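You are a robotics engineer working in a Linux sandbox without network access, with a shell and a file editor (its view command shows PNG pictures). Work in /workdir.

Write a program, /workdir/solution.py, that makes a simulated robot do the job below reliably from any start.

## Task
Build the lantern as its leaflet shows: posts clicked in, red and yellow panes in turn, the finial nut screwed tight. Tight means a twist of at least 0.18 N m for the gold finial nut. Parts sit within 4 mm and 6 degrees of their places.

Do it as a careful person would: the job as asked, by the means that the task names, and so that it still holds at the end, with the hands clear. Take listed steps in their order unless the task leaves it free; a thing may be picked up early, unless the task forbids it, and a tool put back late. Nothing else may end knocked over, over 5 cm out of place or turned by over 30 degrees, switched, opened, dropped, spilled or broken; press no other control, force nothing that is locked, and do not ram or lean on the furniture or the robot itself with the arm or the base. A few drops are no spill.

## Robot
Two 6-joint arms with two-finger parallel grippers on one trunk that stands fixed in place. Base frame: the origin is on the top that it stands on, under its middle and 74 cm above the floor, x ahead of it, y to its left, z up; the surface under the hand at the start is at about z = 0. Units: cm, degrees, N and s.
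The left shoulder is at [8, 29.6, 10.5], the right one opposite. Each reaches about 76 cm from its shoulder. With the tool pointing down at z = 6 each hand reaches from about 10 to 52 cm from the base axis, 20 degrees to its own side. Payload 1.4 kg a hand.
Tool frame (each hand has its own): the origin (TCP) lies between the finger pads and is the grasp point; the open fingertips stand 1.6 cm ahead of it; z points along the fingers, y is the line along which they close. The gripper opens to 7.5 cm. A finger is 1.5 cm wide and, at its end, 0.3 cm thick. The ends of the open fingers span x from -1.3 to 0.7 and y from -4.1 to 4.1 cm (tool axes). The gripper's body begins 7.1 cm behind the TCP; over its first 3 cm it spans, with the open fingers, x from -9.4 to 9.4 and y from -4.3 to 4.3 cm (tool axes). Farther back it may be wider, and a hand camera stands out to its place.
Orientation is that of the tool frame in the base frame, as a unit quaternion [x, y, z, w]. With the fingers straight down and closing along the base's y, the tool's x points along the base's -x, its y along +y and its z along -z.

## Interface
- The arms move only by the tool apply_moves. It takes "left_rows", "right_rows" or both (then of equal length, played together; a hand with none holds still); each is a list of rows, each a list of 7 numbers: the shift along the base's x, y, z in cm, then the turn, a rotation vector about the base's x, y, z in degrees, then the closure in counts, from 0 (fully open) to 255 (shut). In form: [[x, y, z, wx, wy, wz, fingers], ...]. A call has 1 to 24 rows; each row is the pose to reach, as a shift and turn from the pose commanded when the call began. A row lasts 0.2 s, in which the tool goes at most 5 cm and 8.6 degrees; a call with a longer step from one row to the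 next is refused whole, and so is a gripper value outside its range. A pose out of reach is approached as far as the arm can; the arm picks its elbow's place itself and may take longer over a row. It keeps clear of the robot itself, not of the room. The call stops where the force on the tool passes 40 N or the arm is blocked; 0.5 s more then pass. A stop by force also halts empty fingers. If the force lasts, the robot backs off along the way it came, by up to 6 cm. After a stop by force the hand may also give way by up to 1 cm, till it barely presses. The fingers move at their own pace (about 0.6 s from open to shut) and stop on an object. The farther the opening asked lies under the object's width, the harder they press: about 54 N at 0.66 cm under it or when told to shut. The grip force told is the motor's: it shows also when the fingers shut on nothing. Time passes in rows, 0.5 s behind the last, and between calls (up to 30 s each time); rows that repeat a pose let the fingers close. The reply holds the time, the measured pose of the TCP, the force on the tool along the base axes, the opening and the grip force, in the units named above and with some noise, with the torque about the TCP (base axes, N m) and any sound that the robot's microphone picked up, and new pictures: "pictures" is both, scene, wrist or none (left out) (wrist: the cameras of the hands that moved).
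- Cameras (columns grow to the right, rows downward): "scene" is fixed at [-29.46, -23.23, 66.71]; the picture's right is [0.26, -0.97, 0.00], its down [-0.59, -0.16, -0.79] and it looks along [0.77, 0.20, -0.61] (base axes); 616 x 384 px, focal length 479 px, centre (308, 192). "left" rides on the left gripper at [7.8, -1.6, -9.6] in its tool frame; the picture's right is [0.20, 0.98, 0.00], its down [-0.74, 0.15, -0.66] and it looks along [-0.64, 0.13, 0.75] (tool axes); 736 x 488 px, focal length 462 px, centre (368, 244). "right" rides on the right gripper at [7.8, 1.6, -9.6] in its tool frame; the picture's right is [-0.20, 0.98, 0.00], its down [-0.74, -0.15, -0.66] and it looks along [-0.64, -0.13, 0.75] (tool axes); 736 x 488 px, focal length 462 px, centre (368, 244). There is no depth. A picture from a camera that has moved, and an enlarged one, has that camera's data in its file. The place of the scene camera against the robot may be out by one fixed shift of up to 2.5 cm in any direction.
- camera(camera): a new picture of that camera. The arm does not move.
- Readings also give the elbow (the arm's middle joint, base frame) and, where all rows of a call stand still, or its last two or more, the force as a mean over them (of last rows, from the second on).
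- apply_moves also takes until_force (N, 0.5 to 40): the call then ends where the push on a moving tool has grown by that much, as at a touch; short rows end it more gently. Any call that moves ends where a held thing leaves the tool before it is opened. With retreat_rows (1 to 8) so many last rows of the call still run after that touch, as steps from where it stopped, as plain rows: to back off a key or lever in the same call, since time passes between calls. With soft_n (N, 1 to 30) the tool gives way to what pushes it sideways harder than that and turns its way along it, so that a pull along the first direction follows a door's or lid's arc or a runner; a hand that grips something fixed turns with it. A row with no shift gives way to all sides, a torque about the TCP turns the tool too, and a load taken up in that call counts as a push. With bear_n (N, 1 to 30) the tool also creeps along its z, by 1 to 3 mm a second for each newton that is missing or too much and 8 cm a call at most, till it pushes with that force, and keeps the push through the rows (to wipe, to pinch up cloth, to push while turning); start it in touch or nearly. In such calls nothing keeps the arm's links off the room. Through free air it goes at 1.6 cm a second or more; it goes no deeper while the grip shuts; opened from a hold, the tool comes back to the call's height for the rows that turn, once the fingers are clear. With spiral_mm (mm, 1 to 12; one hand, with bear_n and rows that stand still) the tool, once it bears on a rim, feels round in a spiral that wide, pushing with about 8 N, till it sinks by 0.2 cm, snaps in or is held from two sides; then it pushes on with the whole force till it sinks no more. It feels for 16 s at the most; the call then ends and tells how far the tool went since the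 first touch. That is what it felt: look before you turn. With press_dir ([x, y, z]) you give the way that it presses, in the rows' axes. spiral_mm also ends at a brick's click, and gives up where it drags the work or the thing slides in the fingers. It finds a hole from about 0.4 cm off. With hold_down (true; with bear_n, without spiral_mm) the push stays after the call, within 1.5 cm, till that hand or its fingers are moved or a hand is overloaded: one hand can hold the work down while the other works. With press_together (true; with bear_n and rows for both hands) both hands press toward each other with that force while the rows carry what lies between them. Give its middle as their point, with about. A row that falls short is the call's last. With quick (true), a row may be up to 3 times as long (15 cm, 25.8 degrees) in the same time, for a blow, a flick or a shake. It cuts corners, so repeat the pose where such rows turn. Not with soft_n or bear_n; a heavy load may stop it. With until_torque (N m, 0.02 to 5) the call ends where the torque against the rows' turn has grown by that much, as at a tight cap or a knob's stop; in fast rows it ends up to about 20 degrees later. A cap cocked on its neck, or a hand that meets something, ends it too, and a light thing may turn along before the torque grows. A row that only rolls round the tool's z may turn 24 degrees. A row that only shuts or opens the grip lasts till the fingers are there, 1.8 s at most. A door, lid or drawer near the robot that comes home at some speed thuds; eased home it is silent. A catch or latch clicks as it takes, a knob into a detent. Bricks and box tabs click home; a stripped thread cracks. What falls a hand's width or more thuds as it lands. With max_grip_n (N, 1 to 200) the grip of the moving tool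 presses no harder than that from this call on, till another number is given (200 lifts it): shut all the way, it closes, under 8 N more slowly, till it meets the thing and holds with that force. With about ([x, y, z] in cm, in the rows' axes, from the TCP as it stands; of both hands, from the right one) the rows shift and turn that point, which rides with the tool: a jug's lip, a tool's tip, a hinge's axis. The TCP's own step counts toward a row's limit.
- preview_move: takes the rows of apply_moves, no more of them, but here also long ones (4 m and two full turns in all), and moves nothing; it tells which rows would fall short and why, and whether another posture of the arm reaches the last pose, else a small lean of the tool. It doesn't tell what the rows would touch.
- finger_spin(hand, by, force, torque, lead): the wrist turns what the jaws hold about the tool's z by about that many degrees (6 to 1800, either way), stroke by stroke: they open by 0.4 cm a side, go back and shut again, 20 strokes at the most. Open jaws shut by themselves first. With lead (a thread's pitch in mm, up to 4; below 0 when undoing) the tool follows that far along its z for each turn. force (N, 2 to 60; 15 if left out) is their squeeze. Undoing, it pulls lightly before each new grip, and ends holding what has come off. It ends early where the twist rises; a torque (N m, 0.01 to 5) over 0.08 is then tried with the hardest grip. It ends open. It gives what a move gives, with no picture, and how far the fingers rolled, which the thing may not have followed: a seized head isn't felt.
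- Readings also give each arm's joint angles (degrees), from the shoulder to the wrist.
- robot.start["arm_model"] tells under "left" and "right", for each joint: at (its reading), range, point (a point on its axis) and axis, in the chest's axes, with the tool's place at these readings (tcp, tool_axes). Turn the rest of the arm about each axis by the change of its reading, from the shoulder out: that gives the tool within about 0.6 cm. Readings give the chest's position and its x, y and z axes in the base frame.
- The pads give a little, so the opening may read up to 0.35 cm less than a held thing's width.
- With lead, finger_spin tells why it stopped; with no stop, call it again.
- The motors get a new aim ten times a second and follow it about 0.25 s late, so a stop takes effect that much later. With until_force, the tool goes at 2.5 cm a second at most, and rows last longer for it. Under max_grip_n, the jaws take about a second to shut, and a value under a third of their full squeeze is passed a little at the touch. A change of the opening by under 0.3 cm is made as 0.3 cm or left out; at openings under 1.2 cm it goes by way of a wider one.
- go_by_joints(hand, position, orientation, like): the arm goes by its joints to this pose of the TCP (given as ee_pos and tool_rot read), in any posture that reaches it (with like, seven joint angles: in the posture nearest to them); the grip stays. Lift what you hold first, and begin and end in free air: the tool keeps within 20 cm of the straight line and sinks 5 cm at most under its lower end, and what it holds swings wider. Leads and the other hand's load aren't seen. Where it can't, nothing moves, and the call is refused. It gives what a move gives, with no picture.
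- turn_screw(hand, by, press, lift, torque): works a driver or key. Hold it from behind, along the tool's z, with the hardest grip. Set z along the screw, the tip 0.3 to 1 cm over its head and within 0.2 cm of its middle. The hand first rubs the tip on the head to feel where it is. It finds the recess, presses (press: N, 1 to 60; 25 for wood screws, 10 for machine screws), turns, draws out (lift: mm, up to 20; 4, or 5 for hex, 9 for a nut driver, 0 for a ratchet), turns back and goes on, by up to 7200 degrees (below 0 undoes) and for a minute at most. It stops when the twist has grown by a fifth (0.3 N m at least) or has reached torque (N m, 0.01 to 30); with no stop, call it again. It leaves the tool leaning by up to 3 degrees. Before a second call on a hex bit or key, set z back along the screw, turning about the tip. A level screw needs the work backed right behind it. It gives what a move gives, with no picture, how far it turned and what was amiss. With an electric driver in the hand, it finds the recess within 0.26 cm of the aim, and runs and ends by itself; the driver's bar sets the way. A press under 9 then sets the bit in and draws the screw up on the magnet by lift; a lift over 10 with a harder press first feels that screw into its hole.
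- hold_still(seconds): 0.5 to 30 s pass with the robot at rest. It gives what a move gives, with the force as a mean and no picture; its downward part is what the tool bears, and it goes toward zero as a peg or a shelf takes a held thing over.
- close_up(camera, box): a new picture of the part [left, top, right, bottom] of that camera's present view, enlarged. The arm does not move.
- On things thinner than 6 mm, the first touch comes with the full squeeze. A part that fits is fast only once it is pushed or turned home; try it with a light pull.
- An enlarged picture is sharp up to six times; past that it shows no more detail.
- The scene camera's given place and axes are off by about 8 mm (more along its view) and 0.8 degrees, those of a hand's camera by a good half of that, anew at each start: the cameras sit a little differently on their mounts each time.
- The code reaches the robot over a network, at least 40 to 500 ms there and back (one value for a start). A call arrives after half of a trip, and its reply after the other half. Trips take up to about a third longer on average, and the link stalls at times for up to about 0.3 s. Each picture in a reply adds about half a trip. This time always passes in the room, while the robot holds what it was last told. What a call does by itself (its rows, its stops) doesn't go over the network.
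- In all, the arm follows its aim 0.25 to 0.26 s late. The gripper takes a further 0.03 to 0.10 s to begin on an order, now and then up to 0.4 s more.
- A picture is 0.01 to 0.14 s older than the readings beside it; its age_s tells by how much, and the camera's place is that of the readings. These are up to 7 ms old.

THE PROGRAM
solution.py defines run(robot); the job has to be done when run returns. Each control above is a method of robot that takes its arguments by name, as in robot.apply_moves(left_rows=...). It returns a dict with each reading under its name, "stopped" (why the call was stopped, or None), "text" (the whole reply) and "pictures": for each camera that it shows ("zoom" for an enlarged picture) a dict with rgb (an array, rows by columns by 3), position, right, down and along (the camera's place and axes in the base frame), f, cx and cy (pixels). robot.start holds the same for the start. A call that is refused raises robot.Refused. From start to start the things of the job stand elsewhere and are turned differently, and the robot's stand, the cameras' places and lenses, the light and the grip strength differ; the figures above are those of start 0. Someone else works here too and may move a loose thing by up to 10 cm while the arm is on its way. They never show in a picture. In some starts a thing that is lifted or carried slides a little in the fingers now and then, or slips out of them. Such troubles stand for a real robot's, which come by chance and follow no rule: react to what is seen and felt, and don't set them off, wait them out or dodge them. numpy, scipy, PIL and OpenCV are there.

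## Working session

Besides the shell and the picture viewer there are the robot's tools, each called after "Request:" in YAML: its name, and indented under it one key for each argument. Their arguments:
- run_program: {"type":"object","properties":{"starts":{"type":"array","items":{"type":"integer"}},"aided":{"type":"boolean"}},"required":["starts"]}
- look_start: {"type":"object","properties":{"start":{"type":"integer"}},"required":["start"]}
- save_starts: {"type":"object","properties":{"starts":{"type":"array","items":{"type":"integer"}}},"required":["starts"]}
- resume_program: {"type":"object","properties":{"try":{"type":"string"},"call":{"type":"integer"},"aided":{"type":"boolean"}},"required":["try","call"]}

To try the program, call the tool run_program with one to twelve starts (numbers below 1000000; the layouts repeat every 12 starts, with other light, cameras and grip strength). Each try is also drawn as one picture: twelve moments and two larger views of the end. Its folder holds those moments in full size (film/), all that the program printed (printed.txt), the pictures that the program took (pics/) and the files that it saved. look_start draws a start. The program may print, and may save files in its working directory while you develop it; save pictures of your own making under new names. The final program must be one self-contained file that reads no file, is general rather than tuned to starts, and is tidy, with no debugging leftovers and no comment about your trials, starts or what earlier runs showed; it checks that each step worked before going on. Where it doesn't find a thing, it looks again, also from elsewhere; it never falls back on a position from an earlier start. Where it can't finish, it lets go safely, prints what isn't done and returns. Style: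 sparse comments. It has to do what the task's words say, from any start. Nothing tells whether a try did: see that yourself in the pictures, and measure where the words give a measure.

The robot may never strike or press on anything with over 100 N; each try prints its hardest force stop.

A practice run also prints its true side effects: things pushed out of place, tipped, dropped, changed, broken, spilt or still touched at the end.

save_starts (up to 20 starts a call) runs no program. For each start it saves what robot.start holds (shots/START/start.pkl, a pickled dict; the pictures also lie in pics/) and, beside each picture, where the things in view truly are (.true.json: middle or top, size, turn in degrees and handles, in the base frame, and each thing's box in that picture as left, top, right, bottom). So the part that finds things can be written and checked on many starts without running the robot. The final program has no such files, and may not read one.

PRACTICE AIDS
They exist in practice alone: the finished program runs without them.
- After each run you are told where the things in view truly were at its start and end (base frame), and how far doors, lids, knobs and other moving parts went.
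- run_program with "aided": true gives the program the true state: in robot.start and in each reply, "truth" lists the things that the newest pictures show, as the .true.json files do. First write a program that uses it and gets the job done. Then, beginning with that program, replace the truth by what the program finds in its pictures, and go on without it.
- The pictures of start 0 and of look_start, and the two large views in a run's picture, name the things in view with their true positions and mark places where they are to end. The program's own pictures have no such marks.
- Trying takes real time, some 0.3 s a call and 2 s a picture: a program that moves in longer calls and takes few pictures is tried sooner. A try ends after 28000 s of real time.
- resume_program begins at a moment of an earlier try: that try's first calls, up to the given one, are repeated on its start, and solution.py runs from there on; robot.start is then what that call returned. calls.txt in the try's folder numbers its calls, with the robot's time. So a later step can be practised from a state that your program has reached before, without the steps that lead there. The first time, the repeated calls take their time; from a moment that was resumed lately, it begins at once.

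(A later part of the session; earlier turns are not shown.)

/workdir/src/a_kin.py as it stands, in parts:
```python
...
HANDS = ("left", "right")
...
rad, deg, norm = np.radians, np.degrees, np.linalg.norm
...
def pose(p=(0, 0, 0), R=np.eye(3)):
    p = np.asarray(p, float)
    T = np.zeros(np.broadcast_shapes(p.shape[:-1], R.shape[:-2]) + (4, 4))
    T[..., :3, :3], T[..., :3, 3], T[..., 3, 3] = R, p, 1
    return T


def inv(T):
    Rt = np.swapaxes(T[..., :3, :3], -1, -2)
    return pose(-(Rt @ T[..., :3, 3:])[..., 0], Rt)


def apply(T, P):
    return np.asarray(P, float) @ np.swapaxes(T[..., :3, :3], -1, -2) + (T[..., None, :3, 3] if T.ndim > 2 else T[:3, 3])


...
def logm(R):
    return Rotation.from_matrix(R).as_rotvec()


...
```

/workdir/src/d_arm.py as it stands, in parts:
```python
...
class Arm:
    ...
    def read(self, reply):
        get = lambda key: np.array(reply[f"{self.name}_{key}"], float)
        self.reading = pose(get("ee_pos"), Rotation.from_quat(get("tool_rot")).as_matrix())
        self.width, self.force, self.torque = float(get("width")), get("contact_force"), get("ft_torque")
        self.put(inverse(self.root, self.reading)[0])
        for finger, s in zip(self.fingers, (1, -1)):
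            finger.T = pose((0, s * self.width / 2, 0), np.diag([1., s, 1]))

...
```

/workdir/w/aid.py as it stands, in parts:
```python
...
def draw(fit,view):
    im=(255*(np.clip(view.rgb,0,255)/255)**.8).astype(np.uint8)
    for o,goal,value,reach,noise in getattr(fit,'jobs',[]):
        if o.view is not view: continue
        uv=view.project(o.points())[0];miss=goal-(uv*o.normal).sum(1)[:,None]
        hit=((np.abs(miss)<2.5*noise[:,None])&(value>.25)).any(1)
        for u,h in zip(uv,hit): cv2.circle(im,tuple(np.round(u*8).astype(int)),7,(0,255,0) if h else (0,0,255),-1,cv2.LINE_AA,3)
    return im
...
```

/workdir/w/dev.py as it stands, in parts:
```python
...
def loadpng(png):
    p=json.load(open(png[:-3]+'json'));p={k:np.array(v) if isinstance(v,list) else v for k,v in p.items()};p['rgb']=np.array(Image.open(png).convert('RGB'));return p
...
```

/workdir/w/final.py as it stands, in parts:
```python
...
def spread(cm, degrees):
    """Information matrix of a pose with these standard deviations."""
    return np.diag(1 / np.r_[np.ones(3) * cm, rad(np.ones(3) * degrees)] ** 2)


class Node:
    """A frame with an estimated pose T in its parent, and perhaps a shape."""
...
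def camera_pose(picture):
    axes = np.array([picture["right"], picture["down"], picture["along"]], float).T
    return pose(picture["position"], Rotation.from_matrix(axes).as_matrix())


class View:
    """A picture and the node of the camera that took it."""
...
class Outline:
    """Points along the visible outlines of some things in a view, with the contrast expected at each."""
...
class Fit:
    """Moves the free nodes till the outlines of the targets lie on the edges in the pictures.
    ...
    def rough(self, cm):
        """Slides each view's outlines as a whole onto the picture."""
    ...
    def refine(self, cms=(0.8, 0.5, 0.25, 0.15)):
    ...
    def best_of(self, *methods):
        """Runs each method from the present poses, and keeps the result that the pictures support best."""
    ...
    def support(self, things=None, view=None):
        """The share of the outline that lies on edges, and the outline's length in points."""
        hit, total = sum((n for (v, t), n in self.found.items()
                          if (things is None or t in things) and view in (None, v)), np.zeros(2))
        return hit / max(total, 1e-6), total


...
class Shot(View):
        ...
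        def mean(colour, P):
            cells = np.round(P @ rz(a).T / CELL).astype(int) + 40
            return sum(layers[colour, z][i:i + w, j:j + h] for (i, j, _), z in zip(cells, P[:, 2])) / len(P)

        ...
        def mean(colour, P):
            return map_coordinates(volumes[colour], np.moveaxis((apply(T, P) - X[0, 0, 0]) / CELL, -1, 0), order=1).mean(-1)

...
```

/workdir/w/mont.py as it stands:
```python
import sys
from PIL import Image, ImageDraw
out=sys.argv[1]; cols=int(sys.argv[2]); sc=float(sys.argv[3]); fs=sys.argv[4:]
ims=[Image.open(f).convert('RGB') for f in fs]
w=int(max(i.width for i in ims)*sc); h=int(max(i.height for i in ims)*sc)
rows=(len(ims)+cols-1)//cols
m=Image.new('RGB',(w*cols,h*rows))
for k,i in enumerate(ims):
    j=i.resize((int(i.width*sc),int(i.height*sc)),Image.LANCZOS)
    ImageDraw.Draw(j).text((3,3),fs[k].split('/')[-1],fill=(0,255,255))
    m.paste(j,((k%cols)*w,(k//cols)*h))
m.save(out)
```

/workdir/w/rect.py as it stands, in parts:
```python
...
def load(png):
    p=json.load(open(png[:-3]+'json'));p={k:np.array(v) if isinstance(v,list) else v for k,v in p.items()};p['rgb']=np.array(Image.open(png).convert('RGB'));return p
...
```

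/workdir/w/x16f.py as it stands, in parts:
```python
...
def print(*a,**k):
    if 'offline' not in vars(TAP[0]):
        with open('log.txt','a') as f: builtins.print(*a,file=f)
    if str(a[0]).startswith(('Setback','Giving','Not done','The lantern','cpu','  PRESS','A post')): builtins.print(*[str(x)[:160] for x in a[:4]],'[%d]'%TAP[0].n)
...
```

```bash
cd /workdir && head -5 runs/056_start364/log.txt | cut -c1-300; cat w/lib.py; grep -n "def keep" -A25 w/aid.py
```

```text
mount left [  0.89 211.87]
mount right [  0.47 206.3 ]
  sweep 875 [0.09 0.29 0.47]
  scan base [ 23.5 -10.    0. ] [0.91]
  sighting left 0.93 395
import glob
exec(''.join(open(f).read() for f in sorted(glob.glob('/workdir/src/*.py'))))
exec(open('/workdir/w/dev.py').read());exec(open('/workdir/w/aid.py').read())
np.set_printoptions(suppress=True,precision=2,linewidth=180)
class Fake:
    class Refused(Exception): pass
    def __init__(s,start): s.start=start
def loadfit(run,n):
    k=pickle.load(open(f'{run}/k{n:04d}.pkl','rb'));P=sorted((f for f in glob.glob(run+'/pics/*.png') if '/000_' not in f),key=lambda f:int(f.split('/')[-1].split('_')[0]))
    N=[Node(kind,T) for kind,T,_ in k['nodes']]
    for nd,(_,_,p) in zip(N,k['nodes']): nd.parent=None if p is None else N[p]
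    looks=[]
    for (pos,f,i),c,T in k['looks']:
        p=loadpng(P[i-1]);assert norm(p['position']-pos)<.05,(p['position'],pos)
        looks.append((View(p,N[c]),[N[t] for t in T]))
    return Fit(looks,{N[i]:x for i,x in k['free'].items()},[N[i] for i in k['things']]),k['truth']
def loadjob(run,n):
    job=loads(open(f'{run}/s{n:04d}.pkl','rb').read(),None);job.room.whim=0;return job
def loadshots(job,run,a,b):
    out=[]
    for f in sorted(glob.glob(run+'/pics/*.png'),key=lambda f:int(f.split('/')[-1].split('_')[0])):
        n,name=f.split('/')[-1][:-4].split('_')
        if a<=int(n)<=b and name in HANDS:
            p=loadpng(f);arm=getattr(job.room,name);o=job.room.other(arm)
            for x in (arm,o): x.shift,x.skew,x.width=np.zeros(3),np.eye(3),0
            o.put(o.solve(o.parking())[0]);arm.put(inverse(arm.root,campose(p)@inv(arm.mount))[0]);out.append(Shot(p,arm));out[-1].name=n
    return out
31:def keep(job,fit):
32-    V=[v for v,_ in fit.looks];N=list(set(n for t in list(fit.things)+[v.camera for v in V]+list(fit.free)+[t for _,T in fit.looks for t in T] for n in t.chain()));I={n:i for i,n in enumerate(N)};I[None]=None
33-    pickle.dump(dict(nodes=[(n.kind,n.T,I[n.parent]) for n in N],looks=[(v.key,I[v.camera],[I[t] for t in T]) for v,T in fit.looks],free={I[n]:x for n,x in fit.free.items()},things=[I[t] for t in fit.things],truth=TAP[0].truth),open(f'k{TAP[0].n:04d}.pkl','wb'))
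34-import builtins
35-def print0(*a,**k):
36-    if TAP and not getattr(TAP[0],'offline',0):
37-        with open('dbg.txt','a') as f: builtins.print(*a,file=f)
38-    else: builtins.print(*a,**k)
39-_vi=View.__init__
40-def _view_init(s,p,c):
41-    _vi(s,p,c);s.key=(np.round(p['position'],2).tolist(),float(p['f']),TAP[0].pics if TAP else 0)
42-View.__init__=_view_init;TAP=[]
43-def draw(fit,view):
44-    im=(255*(np.clip(view.rgb,0,255)/255)**.8).astype(np.uint8)
45-    for o,goal,value,reach,noise in getattr(fit,'jobs',[]):
46-        if o.view is not view: continue
47-        uv=view.project(o.points())[0];miss=goal-(uv*o.normal).sum(1)[:,None]
48-        hit=((np.abs(miss)<2.5*noise[:,None])&(value>.25)).any(1)
49-        for u,h in zip(uv,hit): cv2.circle(im,tuple(np.round(u*8).astype(int)),7,(0,255,0) if h else (0,0,255),-1,cv2.LINE_AA,3)
50-    return im
51-def report(job,fit,tag):
52-    n=TAP[0].n;s=[]
53-    for k,(view,tg) in enumerate(fit.looks):
54-        s.append('/'.join('%.2f:%d'%fit.support([t],view) for t in tg if t.parent is None or t.parent.kind=='palm')+' all %.2f:%d'%fit.support(None,view))
55-        Image.fromarray(draw(fit,view)).save(f'f{n:04d}_{k}_{tag.replace(" ","_")}.jpg',quality=88)
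56-    mv=' '.join(f"{nd.kind}({apart(T0,nd.T)[0]*10:.1f},{apart(T0,nd.T)[1]:.1f})" for nd,(T0,_) in fit.free.items() if nd.parent is None or nd.parent.kind=='palm')
--
98:def keep_survey(sv):
99-    if not TAP: return
100-    shots,sv.shots=sv.shots,[]
101-    for a in sv.room.arms: a.reply=None
102-    open(f'v{TAP[0].n:04d}.pkl','wb').write(dumps((sv,[(s.key,s.arm,s.q,s.camera.T,s.other_q) for s in shots])));sv.shots=shots
103-_si=Shot.__init__
104-def _shot_init(s,p,arm): _si(s,p,arm);s.other_q=arm.room.other(arm).q
105-Shot.__init__=_shot_init
106-def tell_plan(job,seat):
107-    p=job.plan;print(seat.kind.upper(),'' if p.seat is seat else 'DETOUR',p.seat.node.place.round(1),round(p.score,1),p.arm.name,'lean',angle(p.pick[:3,2],-UP).round(),angle(p.place[:3,2],-UP).round())
108-np.set_printoptions(suppress=True,precision=2,linewidth=200,legacy='1.25')
109:def keep_heap(sv,kind,place):
110-    if not TAP or 'offline' in vars(TAP[0]): return
111-    shots,sv.shots=sv.shots,[]
112-    for a in sv.room.arms: a.reply=None
113-    open(f'h{TAP[0].n:04d}.pkl','wb').write(dumps((sv,kind,place,[(s.key,s.arm,s.q,s.camera.T,s.other_q) for s in shots],dict(SEEN))));sv.shots=shots
114-SEEN={}
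115-def found_of(sv,thing):
116-    if not sv.begun: return
117-    ok=thing in sv.room.things;print('FOUND' if ok else 'SEATED' if thing not in sv.room.lost else 'NOTFOUND',thing.kind,apply(thing.T,[0,0,4.5*(thing.kind in('post','red','yellow'))]).round(1),'tilt',round(angle(thing.axis,UP)),'head',round(heading(thing.axis)),SEEN.get(thing.kind))
118-def _note(t):
119-    for x in t or []:
120-        if x['name'] in KINDS and KINDS[x['name']]!='base' and x['tilt']>4: SEEN[KINDS[x['name']]]=(x['centre'],x['yaw'],x['tilt'])
```

```bash
cd /workdir && grep -n "mount" src/*.py | cut -c1-220; grep -n '"mount"' -B22 -A8 src/*.py | sed 's/^src\/[a-z_.]*[-:]//' ; for f in runs/0[45]*_start*/log.txt; do echo $(grep "^mount" $f | tr -d '[]' | awk '{print $3}') $(dirname $f | sed 's/runs.//'); done | awk 'NF==3' | sort -k1,1n | head -12; echo; for f in runs/0[45]*_start*/log.txt; do echo $(grep "^mount" $f | tr -d '[]' | awk '{print $3}') $(dirname $f | sed 's/runs.//'); done | awk 'NF==3' | sort -k2,2n | head -12
```

```text
src/d_arm.py:130:        self.mount = inv(self.reading) @ camera_pose(robot.start["pictures"][name])
src/d_arm.py:131:        self.camera = Node("lens", self.mount, self.hand)
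src/d_arm.py:168:        local = [[(*self.mount[:3, 3] - 1.2 * self.mount[:3, 2], 2.6)], HAND_BALLS, F, F * (1, -1, 1, 1)]
src/f_survey.py:206:    def fit_mounts(self):
src/f_survey.py:210:            fit = Fit([(view, arm.fingers)], {arm.camera: (arm.mount, spread(0.45, 0.45))}, [arm.hand, *arm.fingers])
src/f_survey.py:212:            print("mount", arm.name, np.round(fit.support(), 2))  #D
src/f_survey.py:260:        self.fit_mounts()
190-        room = self.room
191-        fast = [s.part for s in room.seats if s.holder.kind == "base" and s.kind in ("ring", "post") and not s.loose]
192-        self.sweep()
193-        for thing in [t for t in room.things if t.parent is None]:
194-            family, old = room.family(thing), thing.T
195-            support = self.match(thing, [t for t in family if t is not thing])
196-            print("  review", thing.kind, round(support, 2), np.round(apart(old, thing.T), 1), np.round(list(self.shown.values()), 1))  #D
197-            if support < 0.65 and self.shown.get(thing, 0) < 0.8:
198-                thing.T = old
199-                room.things = [t for t in room.things if t not in family]
200-                room.lost += family
201-            else:
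202-                for part in [part for part, share in self.shown.items() if share < 0.35 and part not in (thing, *fast)]:
203-                    room.lose(part)
204-        self.find()
205-
206-    def fit_mounts(self):
207-        """Finds how each camera sits on its hand, from the outline of the open fingers."""
208-        for arm in self.room.arms:
209-            view = View(arm.robot.start["pictures"][arm.name], arm.camera)
210-            fit = Fit([(view, arm.fingers)], {arm.camera: (arm.mount, spread(0.45, 0.45))}, [arm.hand, *arm.fingers])
211-            fit.rough(1.4).refine((0.6, 0.4, 0.2, 0.1))
212:            print("mount", arm.name, np.round(fit.support(), 2))  #D
213-
214-    def sightings(self, arm, base):
215-        """Postures of the arm, each with the hand's pose against the base as its camera saw it."""
216-        been, seen = [arm.q], []
217-        T, q = arm.viewpoints(base.place + (0, 0, 3), (22, 36), n=6000)
218-        T, q = (x[arm.lowest(q) > 15.5] for x in (T, q))
219-        while len(seen) < 4 and len(been) - len(seen) < 3:
220-            shot = self.shoot(arm, T, norm(q[:, None] - np.array(been), axis=2).min(1))
0.58 0.7 043_start304
0.75 0.98 043_start311
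0.75 0.98 043_start312
0.76 0.98 047_start347
0.76 0.99 046_start335
0.77 0.95 044_start324
0.77 0.95 045_start324
0.78 0.98 044_start323
0.78 0.98 046_start336
0.78 0.98 056_start360
0.8 0.68 045_start329
0.8 0.81 043_start306

0.89 0.47 056_start364
0.84 0.58 052_start351
0.88 0.58 052_start355
0.89 0.61 045_start331
0.86 0.62 045_start327
0.89 0.62 056_start363
0.86 0.64 046_start339
0.81 0.65 046_start341
0.9 0.65 047_start343
0.91 0.67 052_start352
0.8 0.68 045_start329
0.81 0.69 052_start353
```

```bash
cd /workdir && cat > w/t80.py <<'EOF'
import sys
sys.path.insert(0,'w')
exec(open('w/lib.py').read())
def mountfit(d,name,method=None,show=False):
    p=loadpng(f'{d}/pics/000_{name}.png')
    hand=Node('palm',np.eye(4));F=[Node('finger',pose((0,s*3.75,0),np.diag([1.,s,1])),hand) for s in(1,-1)]
    s=1 if name=='right' else -1
    return p,hand,F
if __name__=='__main__':
    import os
    d=sys.argv[1]
    print([f for f in os.listdir(d+'/pics') if f.startswith('000')])
    print(open(d+'/pics/000_right.json').read()[:600])
    print([f for f in os.listdir(d) if not f[0] in 'fkshv'])
EOF
python3 w/t80.py runs/056_start364; ls shots/0 shots | head -50; grep -n "def loadpng" -A8 w/dev.py
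```

```text
['000_scene.png', '000_left.json', '000_left.png', '000_scene.json', '000_right.png', '000_right.json']
{"position": [32.0, -28.08, 22.7], "right": [0.2076, 0.9782, 0.005], "down": [0.7341, -0.1592, 0.6601], "along": [0.6465, -0.1333, -0.7511], "f": 461.9, "cx": 368.0, "cy": 244.0, "age_s": 0.082}
['log.txt', 'calls.txt', 'printed.txt', 'pics']
shots:
0
1
10
11
12
13
14
15
16
17
18
19
2
20
21
22
23
24
25
26
27
28
29
3
30
31
4
5
6
7
8
9

shots/0:
pics
start.pkl
3:def loadpng(png):
4-    p=json.load(open(png[:-3]+'json'));p={k:np.array(v) if isinstance(v,list) else v for k,v in p.items()};p['rgb']=np.array(Image.open(png).convert('RGB'));return p
5-def campose(p):
6-    return pose(p['position'],Rotation.from_matrix(np.array([p['right'],p['down'],p['along']]).T).as_matrix())
7-def draw(fit,view,S=1,gamma=.8):
8-    im=(255*(np.clip(view.rgb,0,255)/255)**gamma).astype(np.uint8);im=cv2.resize(im,None,fx=S,fy=S,interpolation=cv2.INTER_CUBIC)
9-    for o,goal,value,reach,noise in fit.jobs:
10-        if o.view is not view: continue
11-        uv=view.project(o.points())[0];miss=goal-(uv*o.normal).sum(1)[:,None]
```

View /workdir/runs/056_start364/pics/000_right.png

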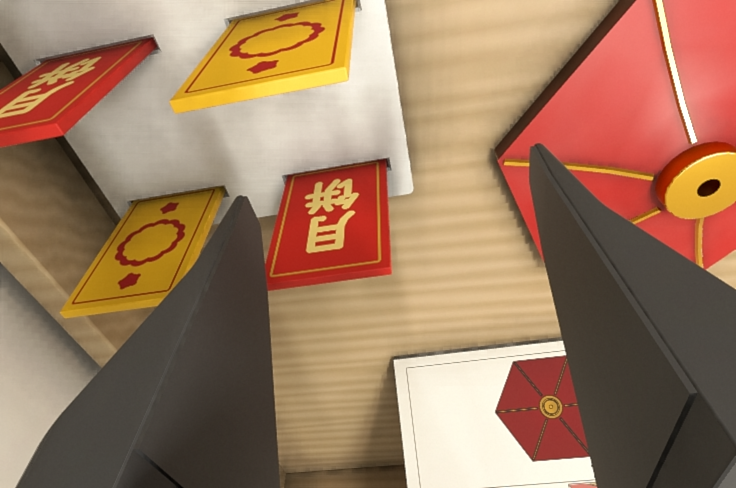

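```bash
cd /workdir && sed -n 1,75p src/f_survey.py; sed -n 214,279p src/f_survey.py; grep -n "class Shot" -A32 src/e_find.py; grep -n "def look" -A22 src/d_arm.py | tail -26; grep -n "def sees" -A12 src/d_arm.py
```

```text
PRINT = {"red": ("red", 7.05), "yellow": ("gold", 7.75)}
WORKTOP = np.array([p for p in spots(np.arange(2, 64, 4), np.arange(-46, 43, 4), 2) if p[0] > 16 or abs(p[1]) < 20])


class Survey:
    """Finds the things on the table with the hands' cameras, from high above them."""

    def __init__(self, room):
        self.room, self.shots, self.shown = room, [], {}
        self.calibrated = self.begun = False

    def lookouts(self, arm):
        """Poses and postures with the hand clear above everything."""
        q = rad(arm.random.uniform((-100, -45, 55, 45, -50, -110), (100, 30, 140, 83, 50, 110), (14000, 6)))
        T = arm.true(q)[0]
        q = q[(T[:, 2, 3] > 16.5) & (T[:, 2, 3] < 32) & (T[:, 2, 2] < -0.6) & (T[:, 0, 3] > 0)]
        q = q[(arm.lowest(q) > 15.5) & (arm.clearance(q) > 1.6)]
        return arm.true(q)[0], q

    def shoot(self, arm, T, score):
        arm.travel_to_one(T[np.argsort(-score)])
        self.shots.append(Shot(arm.robot.camera(camera=arm.name)["pictures"][arm.name], arm))
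        return self.shots[-1]

    def sweep(self):
        """New shots that cover the worktop, each time from other places, and most of all where something was lost."""
        self.shots, need = [], np.where(WORKTOP[:, 1] < 27, 1., 0)
        if self.begun and self.room.lost:
            need += cdist(WORKTOP, [t.place for t in self.room.lost]).min(1) < 30
        for arm in self.room.arms:
            def covered(T):
                sight = (T @ arm.camera.T)[..., None, :3, 3] - WORKTOP
                return arm.sees(T, WORKTOP) * ramp(norm(sight, axis=-1), 75, 35) * ramp(unit(sight)[..., 2], 0.25, 0.7)

            T, _ = self.lookouts(arm)
            side = ramp((WORKTOP[:, 1] + 8) * np.sign(arm.root[1]), -30, 5) + 0.2
            for _ in range(4 if len(T) else 0):
                self.shoot(arm, T, covered(T) @ (need * side))
                need *= 1 - 0.8 * covered(arm.hand.T)
            arm.park()
        print("  sweep", len(T), np.percentile(need, (50, 80, 95)).round(2))  #D

    def close_in(self, place):
        """More shots of one place, from new sides."""
        for arm in self.room.arms:
            T, q = arm.viewpoints(place, (22, 40), n=6000)
            T = T[arm.lowest(q) > 15.5]
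            for _ in range(2 if len(T) else 0):
                been = unit([s.camera.place - place for s in self.shots if s.shows(*s.project([place]))[0]] or [UP])
                self.shoot(arm, T, -(unit((T @ arm.camera.T)[:, :3, 3] - place) @ been.T).max(1))
            arm.park()

    def stock(self, rack):
        """The parts that stand in a rack; of the panes, the three least red ones are yellow."""
        seats, redness = rack_seats(rack), []
        for seat in seats:
            face = apply(seat.node.world(), spots(np.linspace(-2, 2, 5), [0], (6, 7, 8, 8.7)))
            red, gold = (sum(shot.colours(name, face)[0].sum() for shot in self.shots) for name in ("red", "gold"))
            redness.append((red + 1) / (red + gold + 2))
        return [Node("yellow" if seat.kind == "red" and share < np.median(redness) else seat.kind, seat.node.T, rack)
                for seat, share in zip(seats, redness)]

    def match(self, thing, parts, on_table=True):
        """Fits a thing and the parts on it to the nearest shots; tells how well these show it, from 0 to 1."""
        middle, slack = apply(thing.T, [(0, 0, 1.5)]), 1 if self.calibrated else 7
        shots = [s for s in self.shots if s.shows(*s.project(middle))[0]]
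        shots = sorted(shots, key=lambda s: norm(s.camera.place - middle))[:5]
        self.shown = {}
        if not shots:
            return np.nan
        targets = [thing, *parts]
        free = {s.camera: (s.camera.T.copy(), spread(0.15 * slack, 0.35 * slack)) for s in shots}
        free.update({part: (part.T, spread(0.1, 1)) for part in parts})
    def sightings(self, arm, base):
        """Postures of the arm, each with the hand's pose against the base as its camera saw it."""
        been, seen = [arm.q], []
        T, q = arm.viewpoints(base.place + (0, 0, 3), (22, 36), n=6000)
        T, q = (x[arm.lowest(q) > 15.5] for x in (T, q))
        while len(seen) < 4 and len(been) - len(seen) < 3:
            shot = self.shoot(arm, T, norm(q[:, None] - np.array(been), axis=2).min(1))
            been.append(arm.q)
            fit = Fit([(shot, [base])], {shot.camera: (shot.camera.T.copy(), spread(1, 3))}, [base])
            share, length = fit.rough(4).refine((1.2, 0.8, 0.5, 0.25, 0.15)).support()
            print("  sighting", arm.name, round(share, 2), round(length))  #D
            if share > 0.7 and length > 150:
                seen.append((arm, arm.q, inv(base.T) @ shot.camera.T @ inv(arm.camera.T)))
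        arm.park()
        return seen

    def calibrate(self, base):
        """Finds the joints' zero errors from sightings of the base; tells whether these agreed."""
        arms = self.room.arms
        seen = [s for arm in arms for s in self.sightings(arm, base)]
        if len(seen) < 8:
            return False

        def misses(x):
            T, out = pose((x[0], x[1], 0), rz(x[2])), [x[3:] / np.tile(np.repeat([rad(1.5), 0.1, rad(0.4)], (6, 3, 3)), 2)]
            for arm, q, relative in seen:
                y = x[3:].reshape(2, 12)[arms.index(arm)]
                model = forward(arm.root, q + y[:6])[0] @ pose(y[6:9], expm(y[9:]))
                out.append(twist_of(inv(model) @ T @ relative) / np.repeat([0.1, rad(0.2)], 3))
            return np.concatenate(out)

        found = least_squares(misses, np.r_[base.place[:2], heading(base.T[:3, 0]), np.zeros(24)], x_scale="jac")
        print("calib", np.round(np.sqrt(np.mean(found.fun[24:] ** 2)), 2), (found.x[:2] - base.place[:2]).round(2))  #D
        if np.sqrt(np.mean(found.fun[24:] ** 2)) > 2:
            return False
        base.T = pose((*found.x[:2], 0), rz(found.x[2]))
        for arm, y in zip(arms, found.x[3:].reshape(2, 12)):
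            arm.zero, arm.tool = y[:6], pose(y[6:9], expm(y[9:]))
            arm.put(arm.q)
        for shot in self.shots:
            shot.camera.T = shot.arm.true(shot.q)[0] @ shot.arm.camera.T
        return True

    def begin(self):
        """Gets to know the arms and the kit, and gives the base."""
        room, base = self.room, Node("base", np.eye(4))
        self.fit_mounts()
        for arm in room.arms:
            arm.rise()
        for _ in range(4):
            room.things, room.lost = [], [base]
            self.sweep()
            self.find()
            if self.calibrate(base):
                break
        else:
            raise Trouble("the sightings of the base do not agree")
        self.calibrated = True
        room.lost = [Node(kind, np.eye(4)) for kind in ("pane rack", "post rack", "roof", "ring", "nut")]
        keep_survey(self)  #D
        self.find()
        if room.lost:
            raise Trouble(f"the {room.lost[0].kind} is nowhere to be seen")
        room.widen([base])
        room.floor, self.begun = 0, True
        return base
19:class Shot(View):
20-    """A picture kept for searching, with the arms masked out and its pixels sorted by colour."""
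21-
22-    def __init__(self, picture, arm):
23-        self.arm, self.q = arm, arm.q
24-        super().__init__(picture, Node(None, arm.camera.world()))
25-        for other in arm.room.arms:
26-            P, r = other.balls(other.q[None])
27-            uv, C = self.project(P[0])
28-            for at, depth, radius in zip(uv, C[:, 2], r + (0.25 if other is arm else 1.5)):
29-                if depth > radius + 1 and np.abs(at).max() < 5000:
30-                    cv2.circle(self.open, tuple(at.astype(int).tolist()), int(self.f * radius / depth), 0, -1)
31-        table, some = TABLE_TONE, tone(self.rgb[::4, ::4][self.open[::4, ::4] > 0])
32-        for wide in (2, 1.5, 1):
33-            near = (np.abs(some - table) < wide * np.array([0.15, 0.05, 0.05])).all(1)
34-            table = np.median(some[near], 0) if near.sum() > 400 else table
35-        b, r, y = np.moveaxis(tone(self.rgb) - table.astype(np.float32), -1, 0)
36-        gold = ramp(y, 0.17, 0.33) * ramp(r - y, 0.5, 0.25)
37-        red = ramp(r, 0.42, 0.62) * (1 - gold)
38-        wood = ramp(r, 0.06, 0.15) * ramp(r, 0.75, 0.55) * ramp(b, -0.12, -0.25) * ramp(y, 0.25, 0.1)
39-        white = ramp(b - 1.5 * y - r, 0.14, 0.3) * ramp(b, -0.2, -0.05)
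40-        self.colour = {name: np.round(255 * share).astype(np.uint8)
41-                       for name, share in dict(gold=gold, red=red, pane=gold + red, wood=wood, white=white).items()}
42-
43-    def colours(self, name, X):
44-        """How much the points have this colour, and whether they are in the picture."""
45-        uv, C = self.project(X)
46-        shown = self.shows(uv, C)
47-        return sample(self.colour[name], uv) / 255 * shown, shown
48-
49-
50-def spots(xs, ys, zs):
51-    return np.array([(x, y, z) for x in xs for y in ys for z in np.atleast_1d(zs)], float)
436-        return (C[..., 2] > 3) & (u > 30) & (u < 700) & (v > 30) & (v < edge)
437-
438-    def lowest(self, q):
439-        P, r = self.balls(q)
440-        return (P[..., 2] - r).min(1)
--
442:    def lookouts(self, point):
443-        """Some postures from which the point is in the picture."""
444-        q = self.random.uniform(*EASY, (30000, 6))
445-        T = self.true(q)[0]
446-        seen = (self.sees(T, [point]) | self.sees(T, [point], True))[:, 0]
447-        return q[seen & (T[:, 2, 3] > 5) & (T[:, 0, 3] > 0) & (norm(T[:, :3, 3] - point, axis=1) < 48)][:2000]
448-
449-    def viewpoints(self, point, distances=(24, 34), pixel=(368, 120), sway=(90, 20), n=3000):
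450-        """Reachable, clear poses from which the point shows near this pixel."""
451-        rnd = self.random
452-        R = (pointing(heading(point - self.root) + rnd.uniform(-100, 100, n), rnd.uniform(-30, 60, n))
453-             @ turn(0, rnd.normal(0, 0.25, n)))
454-        uv = (np.array(pixel) + rnd.uniform(-1, 1, (n, 2)) * sway - self.lens[:2]) / self.lens[2]
455-        sight = apply(self.camera.T, unit(np.c_[uv, np.ones(n)]) * rnd.uniform(*distances, (n, 1)))
456-        T = pose(point - np.einsum("nij,nj->ni", R, sight), R)
457-        q, room = self.solve(T)
458-        ok = (room > 6) & (np.abs(q[:, 4]) < 1.2)
459-        T, q = T[ok], q[ok]
460-        ok = self.clearance(q) > 2 if len(q) else []
461-        return T[ok], q[ok]
431:    def sees(self, T, points, wide=False):
432-        """For each pose of the hand, which points are in its picture and not behind its shut or wide open fingers."""
433-        C = apply(inv(T @ self.camera.T), points)
434-        u, v = np.moveaxis(self.lens[:2] + self.lens[2] * C[..., :2] / np.maximum(C[..., 2:], 1), -1, 0)
435-        edge = np.where(np.abs(u - 368) < 85, 410, 140) if wide else np.minimum(150 + np.abs(u - 380), 420)
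436-        return (C[..., 2] > 3) & (u > 30) & (u < 700) & (v > 30) & (v < edge)
437-
438-    def lowest(self, q):
439-        P, r = self.balls(q)
440-        return (P[..., 2] - r).min(1)
441-
442-    def lookouts(self, point):
443-        """Some postures from which the point is in the picture."""
```

```bash
cd /workdir && cat > w/t80.py <<'EOF'
import sys,os
sys.path.insert(0,'w')
exec(open('w/lib.py').read())
st=pickle.load(open('shots/0/start.pkl','rb'))
MOUNT={n:inv(pose(st[n+'_ee_pos'],Rotation.from_quat(st[n+'_tool_rot']).as_matrix()))@camera_pose(st['pictures'][n]) for n in HANDS}
def pics(d,name,k):
    P=sorted((f for f in glob.glob(f'{d}/pics/*_{name}.png')),key=lambda f:int(f.split('/')[-1].split('_')[0]))
    return [loadpng(f) for f in P[:k]]
def rig(name,w=7.5):
    hand=Node('palm',np.eye(4));F=[Node('finger',pose((0,s*w/2,0),np.diag([1.,s,1])),hand) for s in(1,-1)]
    return hand,F,Node('lens',MOUNT[name],hand)
def mfit(name,P,prior=(0.45,0.45)):
    hand,F,cam=rig(name)
    fit=Fit([(View(p,cam),F) for p in P],{cam:(MOUNT[name],spread(*prior))},[hand,*F])
    fit.rough(1.4).refine((0.6,0.4,0.2,0.1))
    return fit,cam
def desc(name,cam):
    D=cam.T@inv(MOUNT[name]);return np.r_[D[:3,3],deg(logm(D[:3,:3]))]
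if __name__=='__main__':
    for d in sys.argv[1:]:
      for name in HANDS:
        P=pics(d,name,9);print(d,name)
        for p in P:
            fit,cam=mfit(name,[p]);print('  ',desc(name,cam),np.round(fit.support(),2))
        fit,cam=mfit(name,P);print(' all',desc(name,cam),np.round(fit.support(),2))
EOF
python3 w/t80.py runs/056_start364 runs/052_start351
```

```text
runs/056_start364 left
   [-0.29 -0.19  0.51  0.32  0.22  0.54] [  0.89 211.8 ]
   [-0.01 -0.59  0.02  0.06  0.02  0.12] [  0.05 215.05]
   [-0.03 -0.42  0.07  0.12  0.01  0.06] [  0.05 210.91]
   [-0.26 -0.79 -0.09  0.09 -0.03  0.23] [  0.1  206.77]
   [-0.11 -0.67  0.1   0.12  0.04  0.11] [  0.08 212.43]
   [-0.1   0.4   0.07 -0.07  0.02  0.  ] [  0.05 203.26]
   [ 0.55  0.32  0.07 -0.01  0.03 -0.09] [  0.07 200.77]
   [ 0.24  0.15  0.1  -0.03  0.04 -0.02] [  0.01 205.34]
   [-0.05 -0.1   0.03 -0.07  0.    0.11] [  0.04 207.42]
 all [-0.29 -0.19  0.51  0.31  0.2   0.51] [   0.12 1906.07]
runs/056_start364 right
   [-0.34 -0.35  0.06  0.02 -0.21  0.06] [  0.48 205.62]
   [-0.25  0.27 -0.08 -0.04 -0.05 -0.06] [  0.03 209.18]
   [ 0.12  0.85  0.47 -0.14  0.07 -0.18] [  0.09 215.61]
   [ 0.08 -0.84 -0.18  0.05 -0.05  0.23] [  0.1  199.05]
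   [-0.01  0.65  0.14 -0.09  0.02 -0.12] [  0.06 214.99]
   [-0.41  0.   -0.13 -0.04 -0.16 -0.02] [  0.13 204.93]
   [ 0.17 -0.   -0.07  0.05 -0.01 -0.  ] [  0.07 204.51]
   [-0.43  0.63 -0.19 -0.13 -0.11 -0.13] [  0.07 207.45]
   [-0.31 -0.05 -0.27 -0.01 -0.04  0.01] [  0.04 202.4 ]
 all [ 0.01  0.01 -0.08  0.29 -0.11 -0.11] [   0.05 1858.98]
runs/052_start351 left
   [ 0.38 -0.35 -0.18  0.18  0.12  0.69] [  0.85 207.14]
   [ 0.08 -0.02 -0.04 -0.04  0.02  0.01] [  0.05 205.08]
   [ 0.77  0.29  0.44  0.01  0.16 -0.1 ] [  0.07 199.52]
   [ 0.3   0.11 -0.07  0.11  0.02 -0.11] [  0.05 201.52]
   [ 0.1   0.03  0.13 -0.01  0.06 -0.01] [  0.01 205.25]
   [-0.17  0.32 -0.01 -0.03 -0.05 -0.06] [  0.06 201.17]
   [ 0.25 -0.3   0.17 -0.02  0.03  0.07] [  0.05 210.24]
   [ 0.43  0.31  0.28 -0.04  0.07 -0.09] [  0.13 204.3 ]
   [-0.56  0.35 -0.2  -0.18  0.08  0.02] [  0.13 196.08]
 all [ 0.01 -0.1   0.42  0.12  0.33  0.37] [   0.07 1893.18]
runs/052_start351 right
   [-0.02  0.32  0.43 -0.52 -0.02 -0.38] [  0.58 214.94]
   [-0.59  0.36 -0.13 -0.02 -0.08 -0.11] [  0.03 209.79]
   [ 0.07 -0.91  0.13  0.18  0.06  0.1 ] [  0.12 201.56]
   [ 0.12  0.15  0.01 -0.04  0.   -0.02] [  0.05 209.78]
   [-0.22  0.05 -0.36 -0.11  0.   -0.01] [  0.06 202.25]
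   [-0.15  0.39 -0.15 -0.14  0.06 -0.06] [  0.14 209.87]
   [-0.11 -0.03  0.06  0.06  0.11  0.01] [  0.13 210.1 ]
   [ 0.1   0.32  0.15 -0.08  0.01 -0.03] [  0.05 212.95]
   [ 0.   -0.11 -0.09  0.03 -0.01  0.01] [  0.01 204.98]
 all [-0.13  0.15  0.38 -0.27  0.16  0.03] [   0.06 1911.01]
```

```bash
cd /workdir && grep -n "def rise" -A14 src/d_arm.py; grep -n "def jaws" -A16 src/d_arm.py; cat > w/t81.py <<'EOF'
import sys
exec(open('w/t80.py').read().split("if __name__")[0])
def mfit2(name,P,w,prior=(0.45,0.45)):
    hand,F,cam=rig(name,w)
    fit=Fit([(View(p,cam),F) for p in P],{cam:(MOUNT[name],spread(*prior))},[hand,*F])
    fit.rough(1.4).refine((0.6,0.4,0.2,0.1))
    return fit,cam
for d in sys.argv[1:]:
  for name in HANDS:
    P=pics(d,name,9);print(d,name)
    fit,cam=mfit2(name,P[:1],7.5);print(' open',desc(name,cam),np.round(fit.support(),2))
    if name=='right': Image.fromarray(draw(fit,fit.looks[0][0])).save('/tmp/a.png')
    for p in P[1:5]:
        fit,cam=mfit2(name,[p],0);print('  ',desc(name,cam),np.round(fit.support(),2))
    fit,cam=mfit2(name,P[1:],0);print(' all',desc(name,cam),np.round(fit.support(),2))
    if name=='right': Image.fromarray(draw(fit,fit.looks[0][0])).save('/tmp/b.png')
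EOF
python3 w/t81.py runs/052_start351 runs/056_start364 ; python3 w/mont.py /tmp/m.png 2 1.2 /tmp/a.png /tmp/b.png
```

```text
347:    def rise(self):
348-        """Straight up from the start pose, and into parking."""
349-        self.slide(pose(self.hand.place * (1, 1, 0) + (0, 0, 18.5), pointing(0, 16)))
350-        self.park()
351-
352-    def park(self):
353-        if apart(self.hand.T, self.parking())[0] > 3:
354-            self.travel(self.parking())
355-        if not self.held and self.closure < 255:
356-            self.jaws(0)
357-
358-    def make_room(self):
359-        """Parks, or else goes to the nearest posture that leaves the other arm a way to its parking."""
360-        other, q = self.room.other(self), self.random.uniform(*EASY, (6000, 6))
361-        q = q[self.lowest(q) > 15.5]
414:    def jaws(self, width, **options):
415-        self.closure = int(round(255 * np.clip(1 - width / 7.5, 0, 1)))
416-        self.play([self.command], **options)
417-
418-    def look(self, around=None):
419-        """A picture from the hand's camera, enlarged round some points if they are given."""
420-        if around is not None:
421-            C = apply(inv(self.camera.world()), around)
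422-            uv = self.lens[:2] + self.lens[2] * C[:, :2] / np.maximum(C[:, 2:], 1)
423-            size = 2 * self.lens[:2]
424-            half = size / 2 * np.clip(((np.ptp(uv, axis=0) + 30) / size).max(), 0.2, 1)
425-            middle = np.clip((uv.min(0) + uv.max(0)) / 2, half, size - half)
426-            if half[0] < 0.4 * size[0]:
427-                box = np.r_[np.ceil(middle - half), np.floor(middle + half)].astype(int).tolist()
428-                return View(self.robot.close_up(camera=self.name, box=box)["pictures"]["zoom"], self.camera)
429-        return View(self.robot.camera(camera=self.name)["pictures"][self.name], self.camera)
430-
runs/052_start351 left
 open [ 0.38 -0.35 -0.18  0.18  0.12  0.69] [  0.85 207.14]
   [ 0.37 -0.35 -0.17  0.11  0.23  0.38] [  0.96 111.18]
   [ 0.28 -0.32 -0.03  0.25  0.01  0.31] [  0.69 113.04]
   [ 0.39 -0.35 -0.19  0.1   0.26  0.34] [  0.9  110.97]
   [ 0.36 -0.34 -0.16  0.14  0.16  0.34] [  0.92 111.21]
 all [ 0.39 -0.35 -0.19  0.17  0.09  1.22] [  0.88 887.94]
runs/052_start351 right
 open [-0.02  0.32  0.43 -0.52 -0.02 -0.38] [  0.58 214.94]
   [ 0.04  0.35  0.37 -0.57  0.3  -0.27] [  0.89 114.53]
   [ 0.01  0.34  0.39 -0.55  0.17 -0.27] [  0.78 116.34]
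   [ 0.02  0.34  0.38 -0.56  0.12 -0.37] [  0.94 114.73]
   [ 0.    0.34  0.4  -0.55  0.12 -0.43] [  0.94 115.33]
 all [ 0.02  0.35  0.39 -0.67 -0.06 -1.56] [  0.88 957.44]
runs/056_start364 left
 open [-0.29 -0.19  0.51  0.32  0.22  0.54] [  0.89 211.8 ]
   [-0.28 -0.18  0.51  0.23  0.4   0.24] [  0.93 123.21]
   [-0.33 -0.17  0.58  0.28  0.27  0.25] [  0.72 123.6 ]
   [-0.29 -0.18  0.52  0.22  0.36  0.27] [  0.96 123.31]
   [-0.27 -0.18  0.5   0.21  0.4   0.28] [  0.95 123.18]
 all [-0.29 -0.18  0.52  0.27  0.32  0.7 ] [  0.88 987.95]
runs/056_start364 right
 open [-0.34 -0.35  0.06  0.02 -0.21  0.06] [  0.48 205.62]
   [-0.82 -0.74  0.88  0.    0.12  0.09] [  0.92 134.34]
   [-0.8  -0.75  0.86  0.11  0.08  0.22] [  0.8  132.53]
   [-0.82 -0.74  0.88  0.05  0.11  0.13] [  0.83 135.56]
   [-0.83 -0.74  0.88  0.04  0.04  0.13] [  0.62 135.56]
 all [-0.85 -0.75  0.93  0.06  0.11  0.37] [   0.79 1078.8 ]
```

View /tmp/m.png

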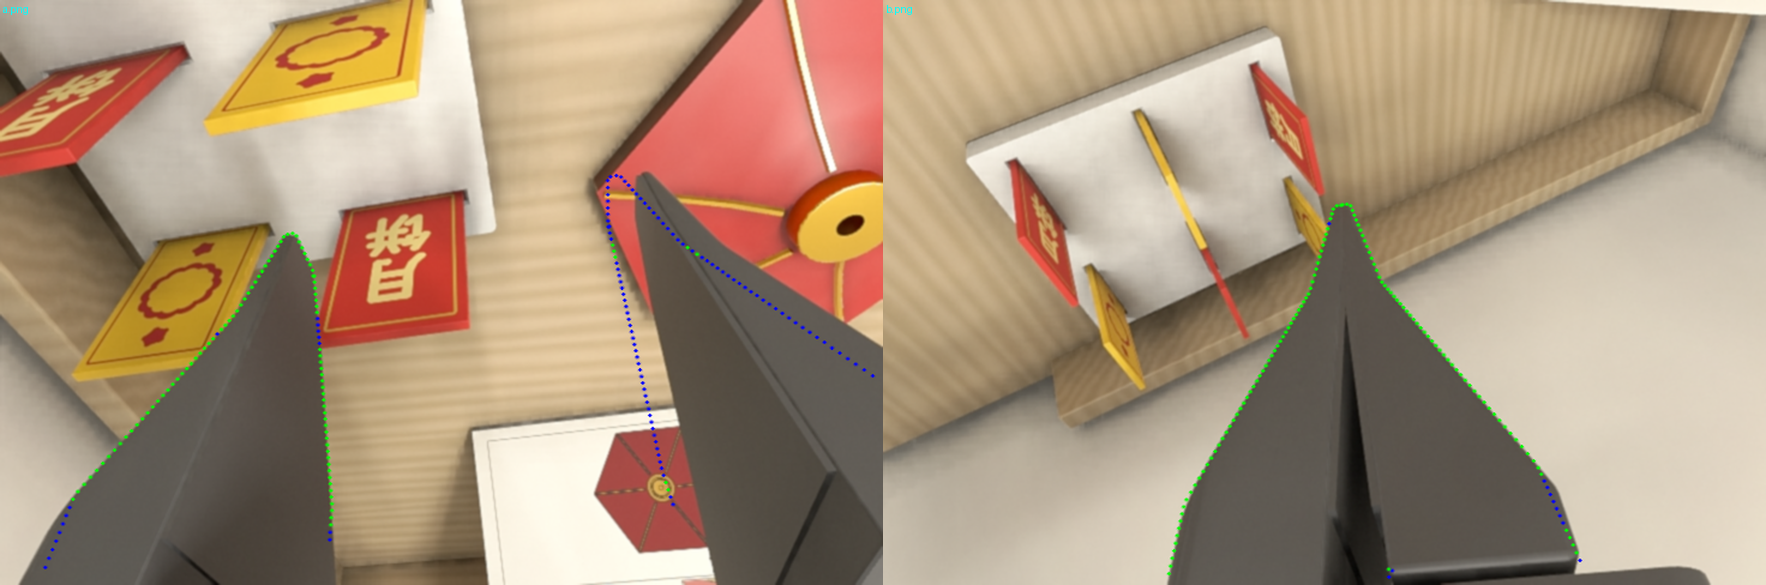

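```bash
cd /workdir
cat > w/t82.py <<'EOF'
import sys
exec(open('w/t80.py').read().split("if __name__")[0])
Fit.outlines=lambda self,gap:[o for o in [Outline(view,targets,self.things or targets,gap) for view,targets in self.looks if targets] if len(o.uv)]
def fingers(hand,w): return [hand]+[Node('finger',pose((0,s*w/2,0),np.diag([1.,s,1])),hand) for s in(1,-1)]
def own(name,cam):
    D=inv(MOUNT[name])@cam.T;return np.r_[D[:3,3],deg(logm(D[:3,:3]))]
def new(name,P,W):
    hand,F,cam=rig(name)
    looks=[(View(p,cam),fingers(hand,w)) for p,w in zip(P,W)]
    fit=Fit(looks,{cam:(MOUNT[name],spread([0.4,0.4,0.7],0.45))},[])
    fit.best_of(*[lambda look=look:Fit([look],fit.free,[]).rough(1.6).refine((0.8,0.6,0.4)) and fit.refine((0.4,0.2,0.1)) for look in looks])
    return fit,cam
out=[]
for d in sys.argv[1:]:
  for name in HANDS:
    P=pics(d,name,4)
    if len(P)<4: continue
    f0,c0=mfit(name,P[:1]);R=[new(name,[P[0],P[k]],[7.5,0]) for k in (1,2,3)]
    tip=lambda c:apply(inv(c.T),[(0,0,0),(2,0,8)])
    dev=max(norm(tip(c)-tip(R[0][1]),axis=1).max() for _,c in R);d0=norm(tip(c0)-tip(R[0][1]),axis=1)
    print(d[5:],name,own(name,R[0][1]),'old sup %.2f'%f0.support()[0],'new',np.round([f.support()[0] for f,_ in R],2),'dev %.2f'%dev,'old-new',d0.round(2),flush=True)
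EOF
(python3 w/t82.py runs/04[3-5]_start* > /tmp/t82a.txt 2>&1 &  python3 w/t82.py runs/04[67]_start* runs/05[26]_start* > /tmp/t82b.txt 2>&1; wait); cat /tmp/t82?.txt | wc -l; cat /tmp/t82?.txt | python3 -c "
import sys,re,numpy as np
R=[]
for l in sys.stdin:
    v=[float(x) for x in re.findall(r'-?\d+\.\d*',l)];R.append((v,l))
V=np.array([v for v,l in R]);print('std',V[:,:6].std(0).round(2),'mean',V[:,:6].mean(0).round(2))
for k,nm in ((10,'dev'),(12,'old-new')):
    print(nm,np.percentile(V[:,k],(50,90,100)))
    for i in np.argsort(-V[:,k])[:6]: print(R[i][1],end='')
print('least');
for i in np.argsort(V[:,7:10].min(1))[:6]: print(R[i][1],end='')
"
```

```text
112
std [0.27 0.26 0.59 0.27 0.45 0.29] mean [-0.04 -0.06  0.11  0.24 -0.01  0.  ]
dev [0.01 0.02 0.03]
043_start306 left [-0.15  0.33 -0.79  0.22 -0.85  0.2 ] old sup 0.80 new [0.86 0.81 0.86] dev 0.03 old-new [0.02 0.02]
044_start306 left [-0.15  0.33 -0.79  0.24 -0.84  0.2 ] old sup 0.80 new [0.86 0.81 0.86] dev 0.03 old-new [0.02 0.02]
046_start335 left [ 0.25 -0.14 -0.53 -0.03 -0.34  0.67] old sup 0.75 new [0.76 0.8  0.83] dev 0.03 old-new [0.01 0.02]
056_start363 right [ 0.45 -0.42  1.18  0.82  0.45 -0.27] old sup 0.62 new [0.71 0.67 0.66] dev 0.03 old-new [0.02 0.05]
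056_start359 left [ 0.37  0.09  0.25  0.18  0.05 -0.02] old sup 0.80 new [0.78 0.83 0.79] dev 0.03 old-new [0.01 0.01]
044_start324 left [ 0.09 -0.46  0.42  0.15 -0.02 -0.13] old sup 0.77 new [0.77 0.83 0.82] dev 0.02 old-new [0.01 0.03]
old-new [0.01 0.03 1.23]
043_start304 left [-0.67 -0.35  0.84  0.63 -0.09  0.5 ] old sup 0.57 new [0.87 0.79 0.87] dev 0.01 old-new [1.29 1.23]
056_start364 right [-0.59  0.15  1.33  0.08  0.24 -0.14] old sup 0.48 new [0.74 0.7  0.71] dev 0.01 old-new [1.06 1.03]
044_start322 right [-0.14 -0.42 -0.6   0.55  0.29 -0.76] old sup 0.74 new [0.75 0.78 0.8 ] dev 0.02 old-new [0.02 0.05]
043_start312 left [ 0.29  0.37 -0.74  0.52 -0.09  0.47] old sup 0.75 new [0.83 0.83 0.82] dev 0.01 old-new [0.02 0.05]
052_start355 right [-0.38 -0.14  0.35  0.3   0.42 -0.46] old sup 0.58 new [0.69 0.63 0.65] dev 0.01 old-new [0.02 0.05]
056_start363 right [ 0.45 -0.42  1.18  0.82  0.45 -0.27] old sup 0.62 new [0.71 0.67 0.66] dev 0.03 old-new [0.02 0.05]
least
052_start355 right [-0.38 -0.14  0.35  0.3   0.42 -0.46] old sup 0.58 new [0.69 0.63 0.65] dev 0.01 old-new [0.02 0.05]
045_start327 right [-0.39 -0.06  0.53  0.26  0.2   0.05] old sup 0.61 new [0.65 0.7  0.7 ] dev 0.02 old-new [0.01 0.03]
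047_start343 right [ 0.14 -0.15 -0.35  0.81  0.25 -0.17] old sup 0.65 new [0.66 0.73 0.7 ] dev 0.02 old-new [0.01 0.05]
052_start351 right [ 0.2  -0.28  0.28  0.19  0.59  0.11] old sup 0.58 new [0.7  0.66 0.72] dev 0.01 old-new [0.01 0.03]
056_start363 right [ 0.45 -0.42  1.18  0.82  0.45 -0.27] old sup 0.62 new [0.71 0.67 0.66] dev 0.03 old-new [0.02 0.05]
046_start339 right [-0.18  0.16  1.06  0.22  0.   -0.1 ] old sup 0.64 new [0.74 0.68 0.73] dev 0.01 old-new [0.01 0.03]
```

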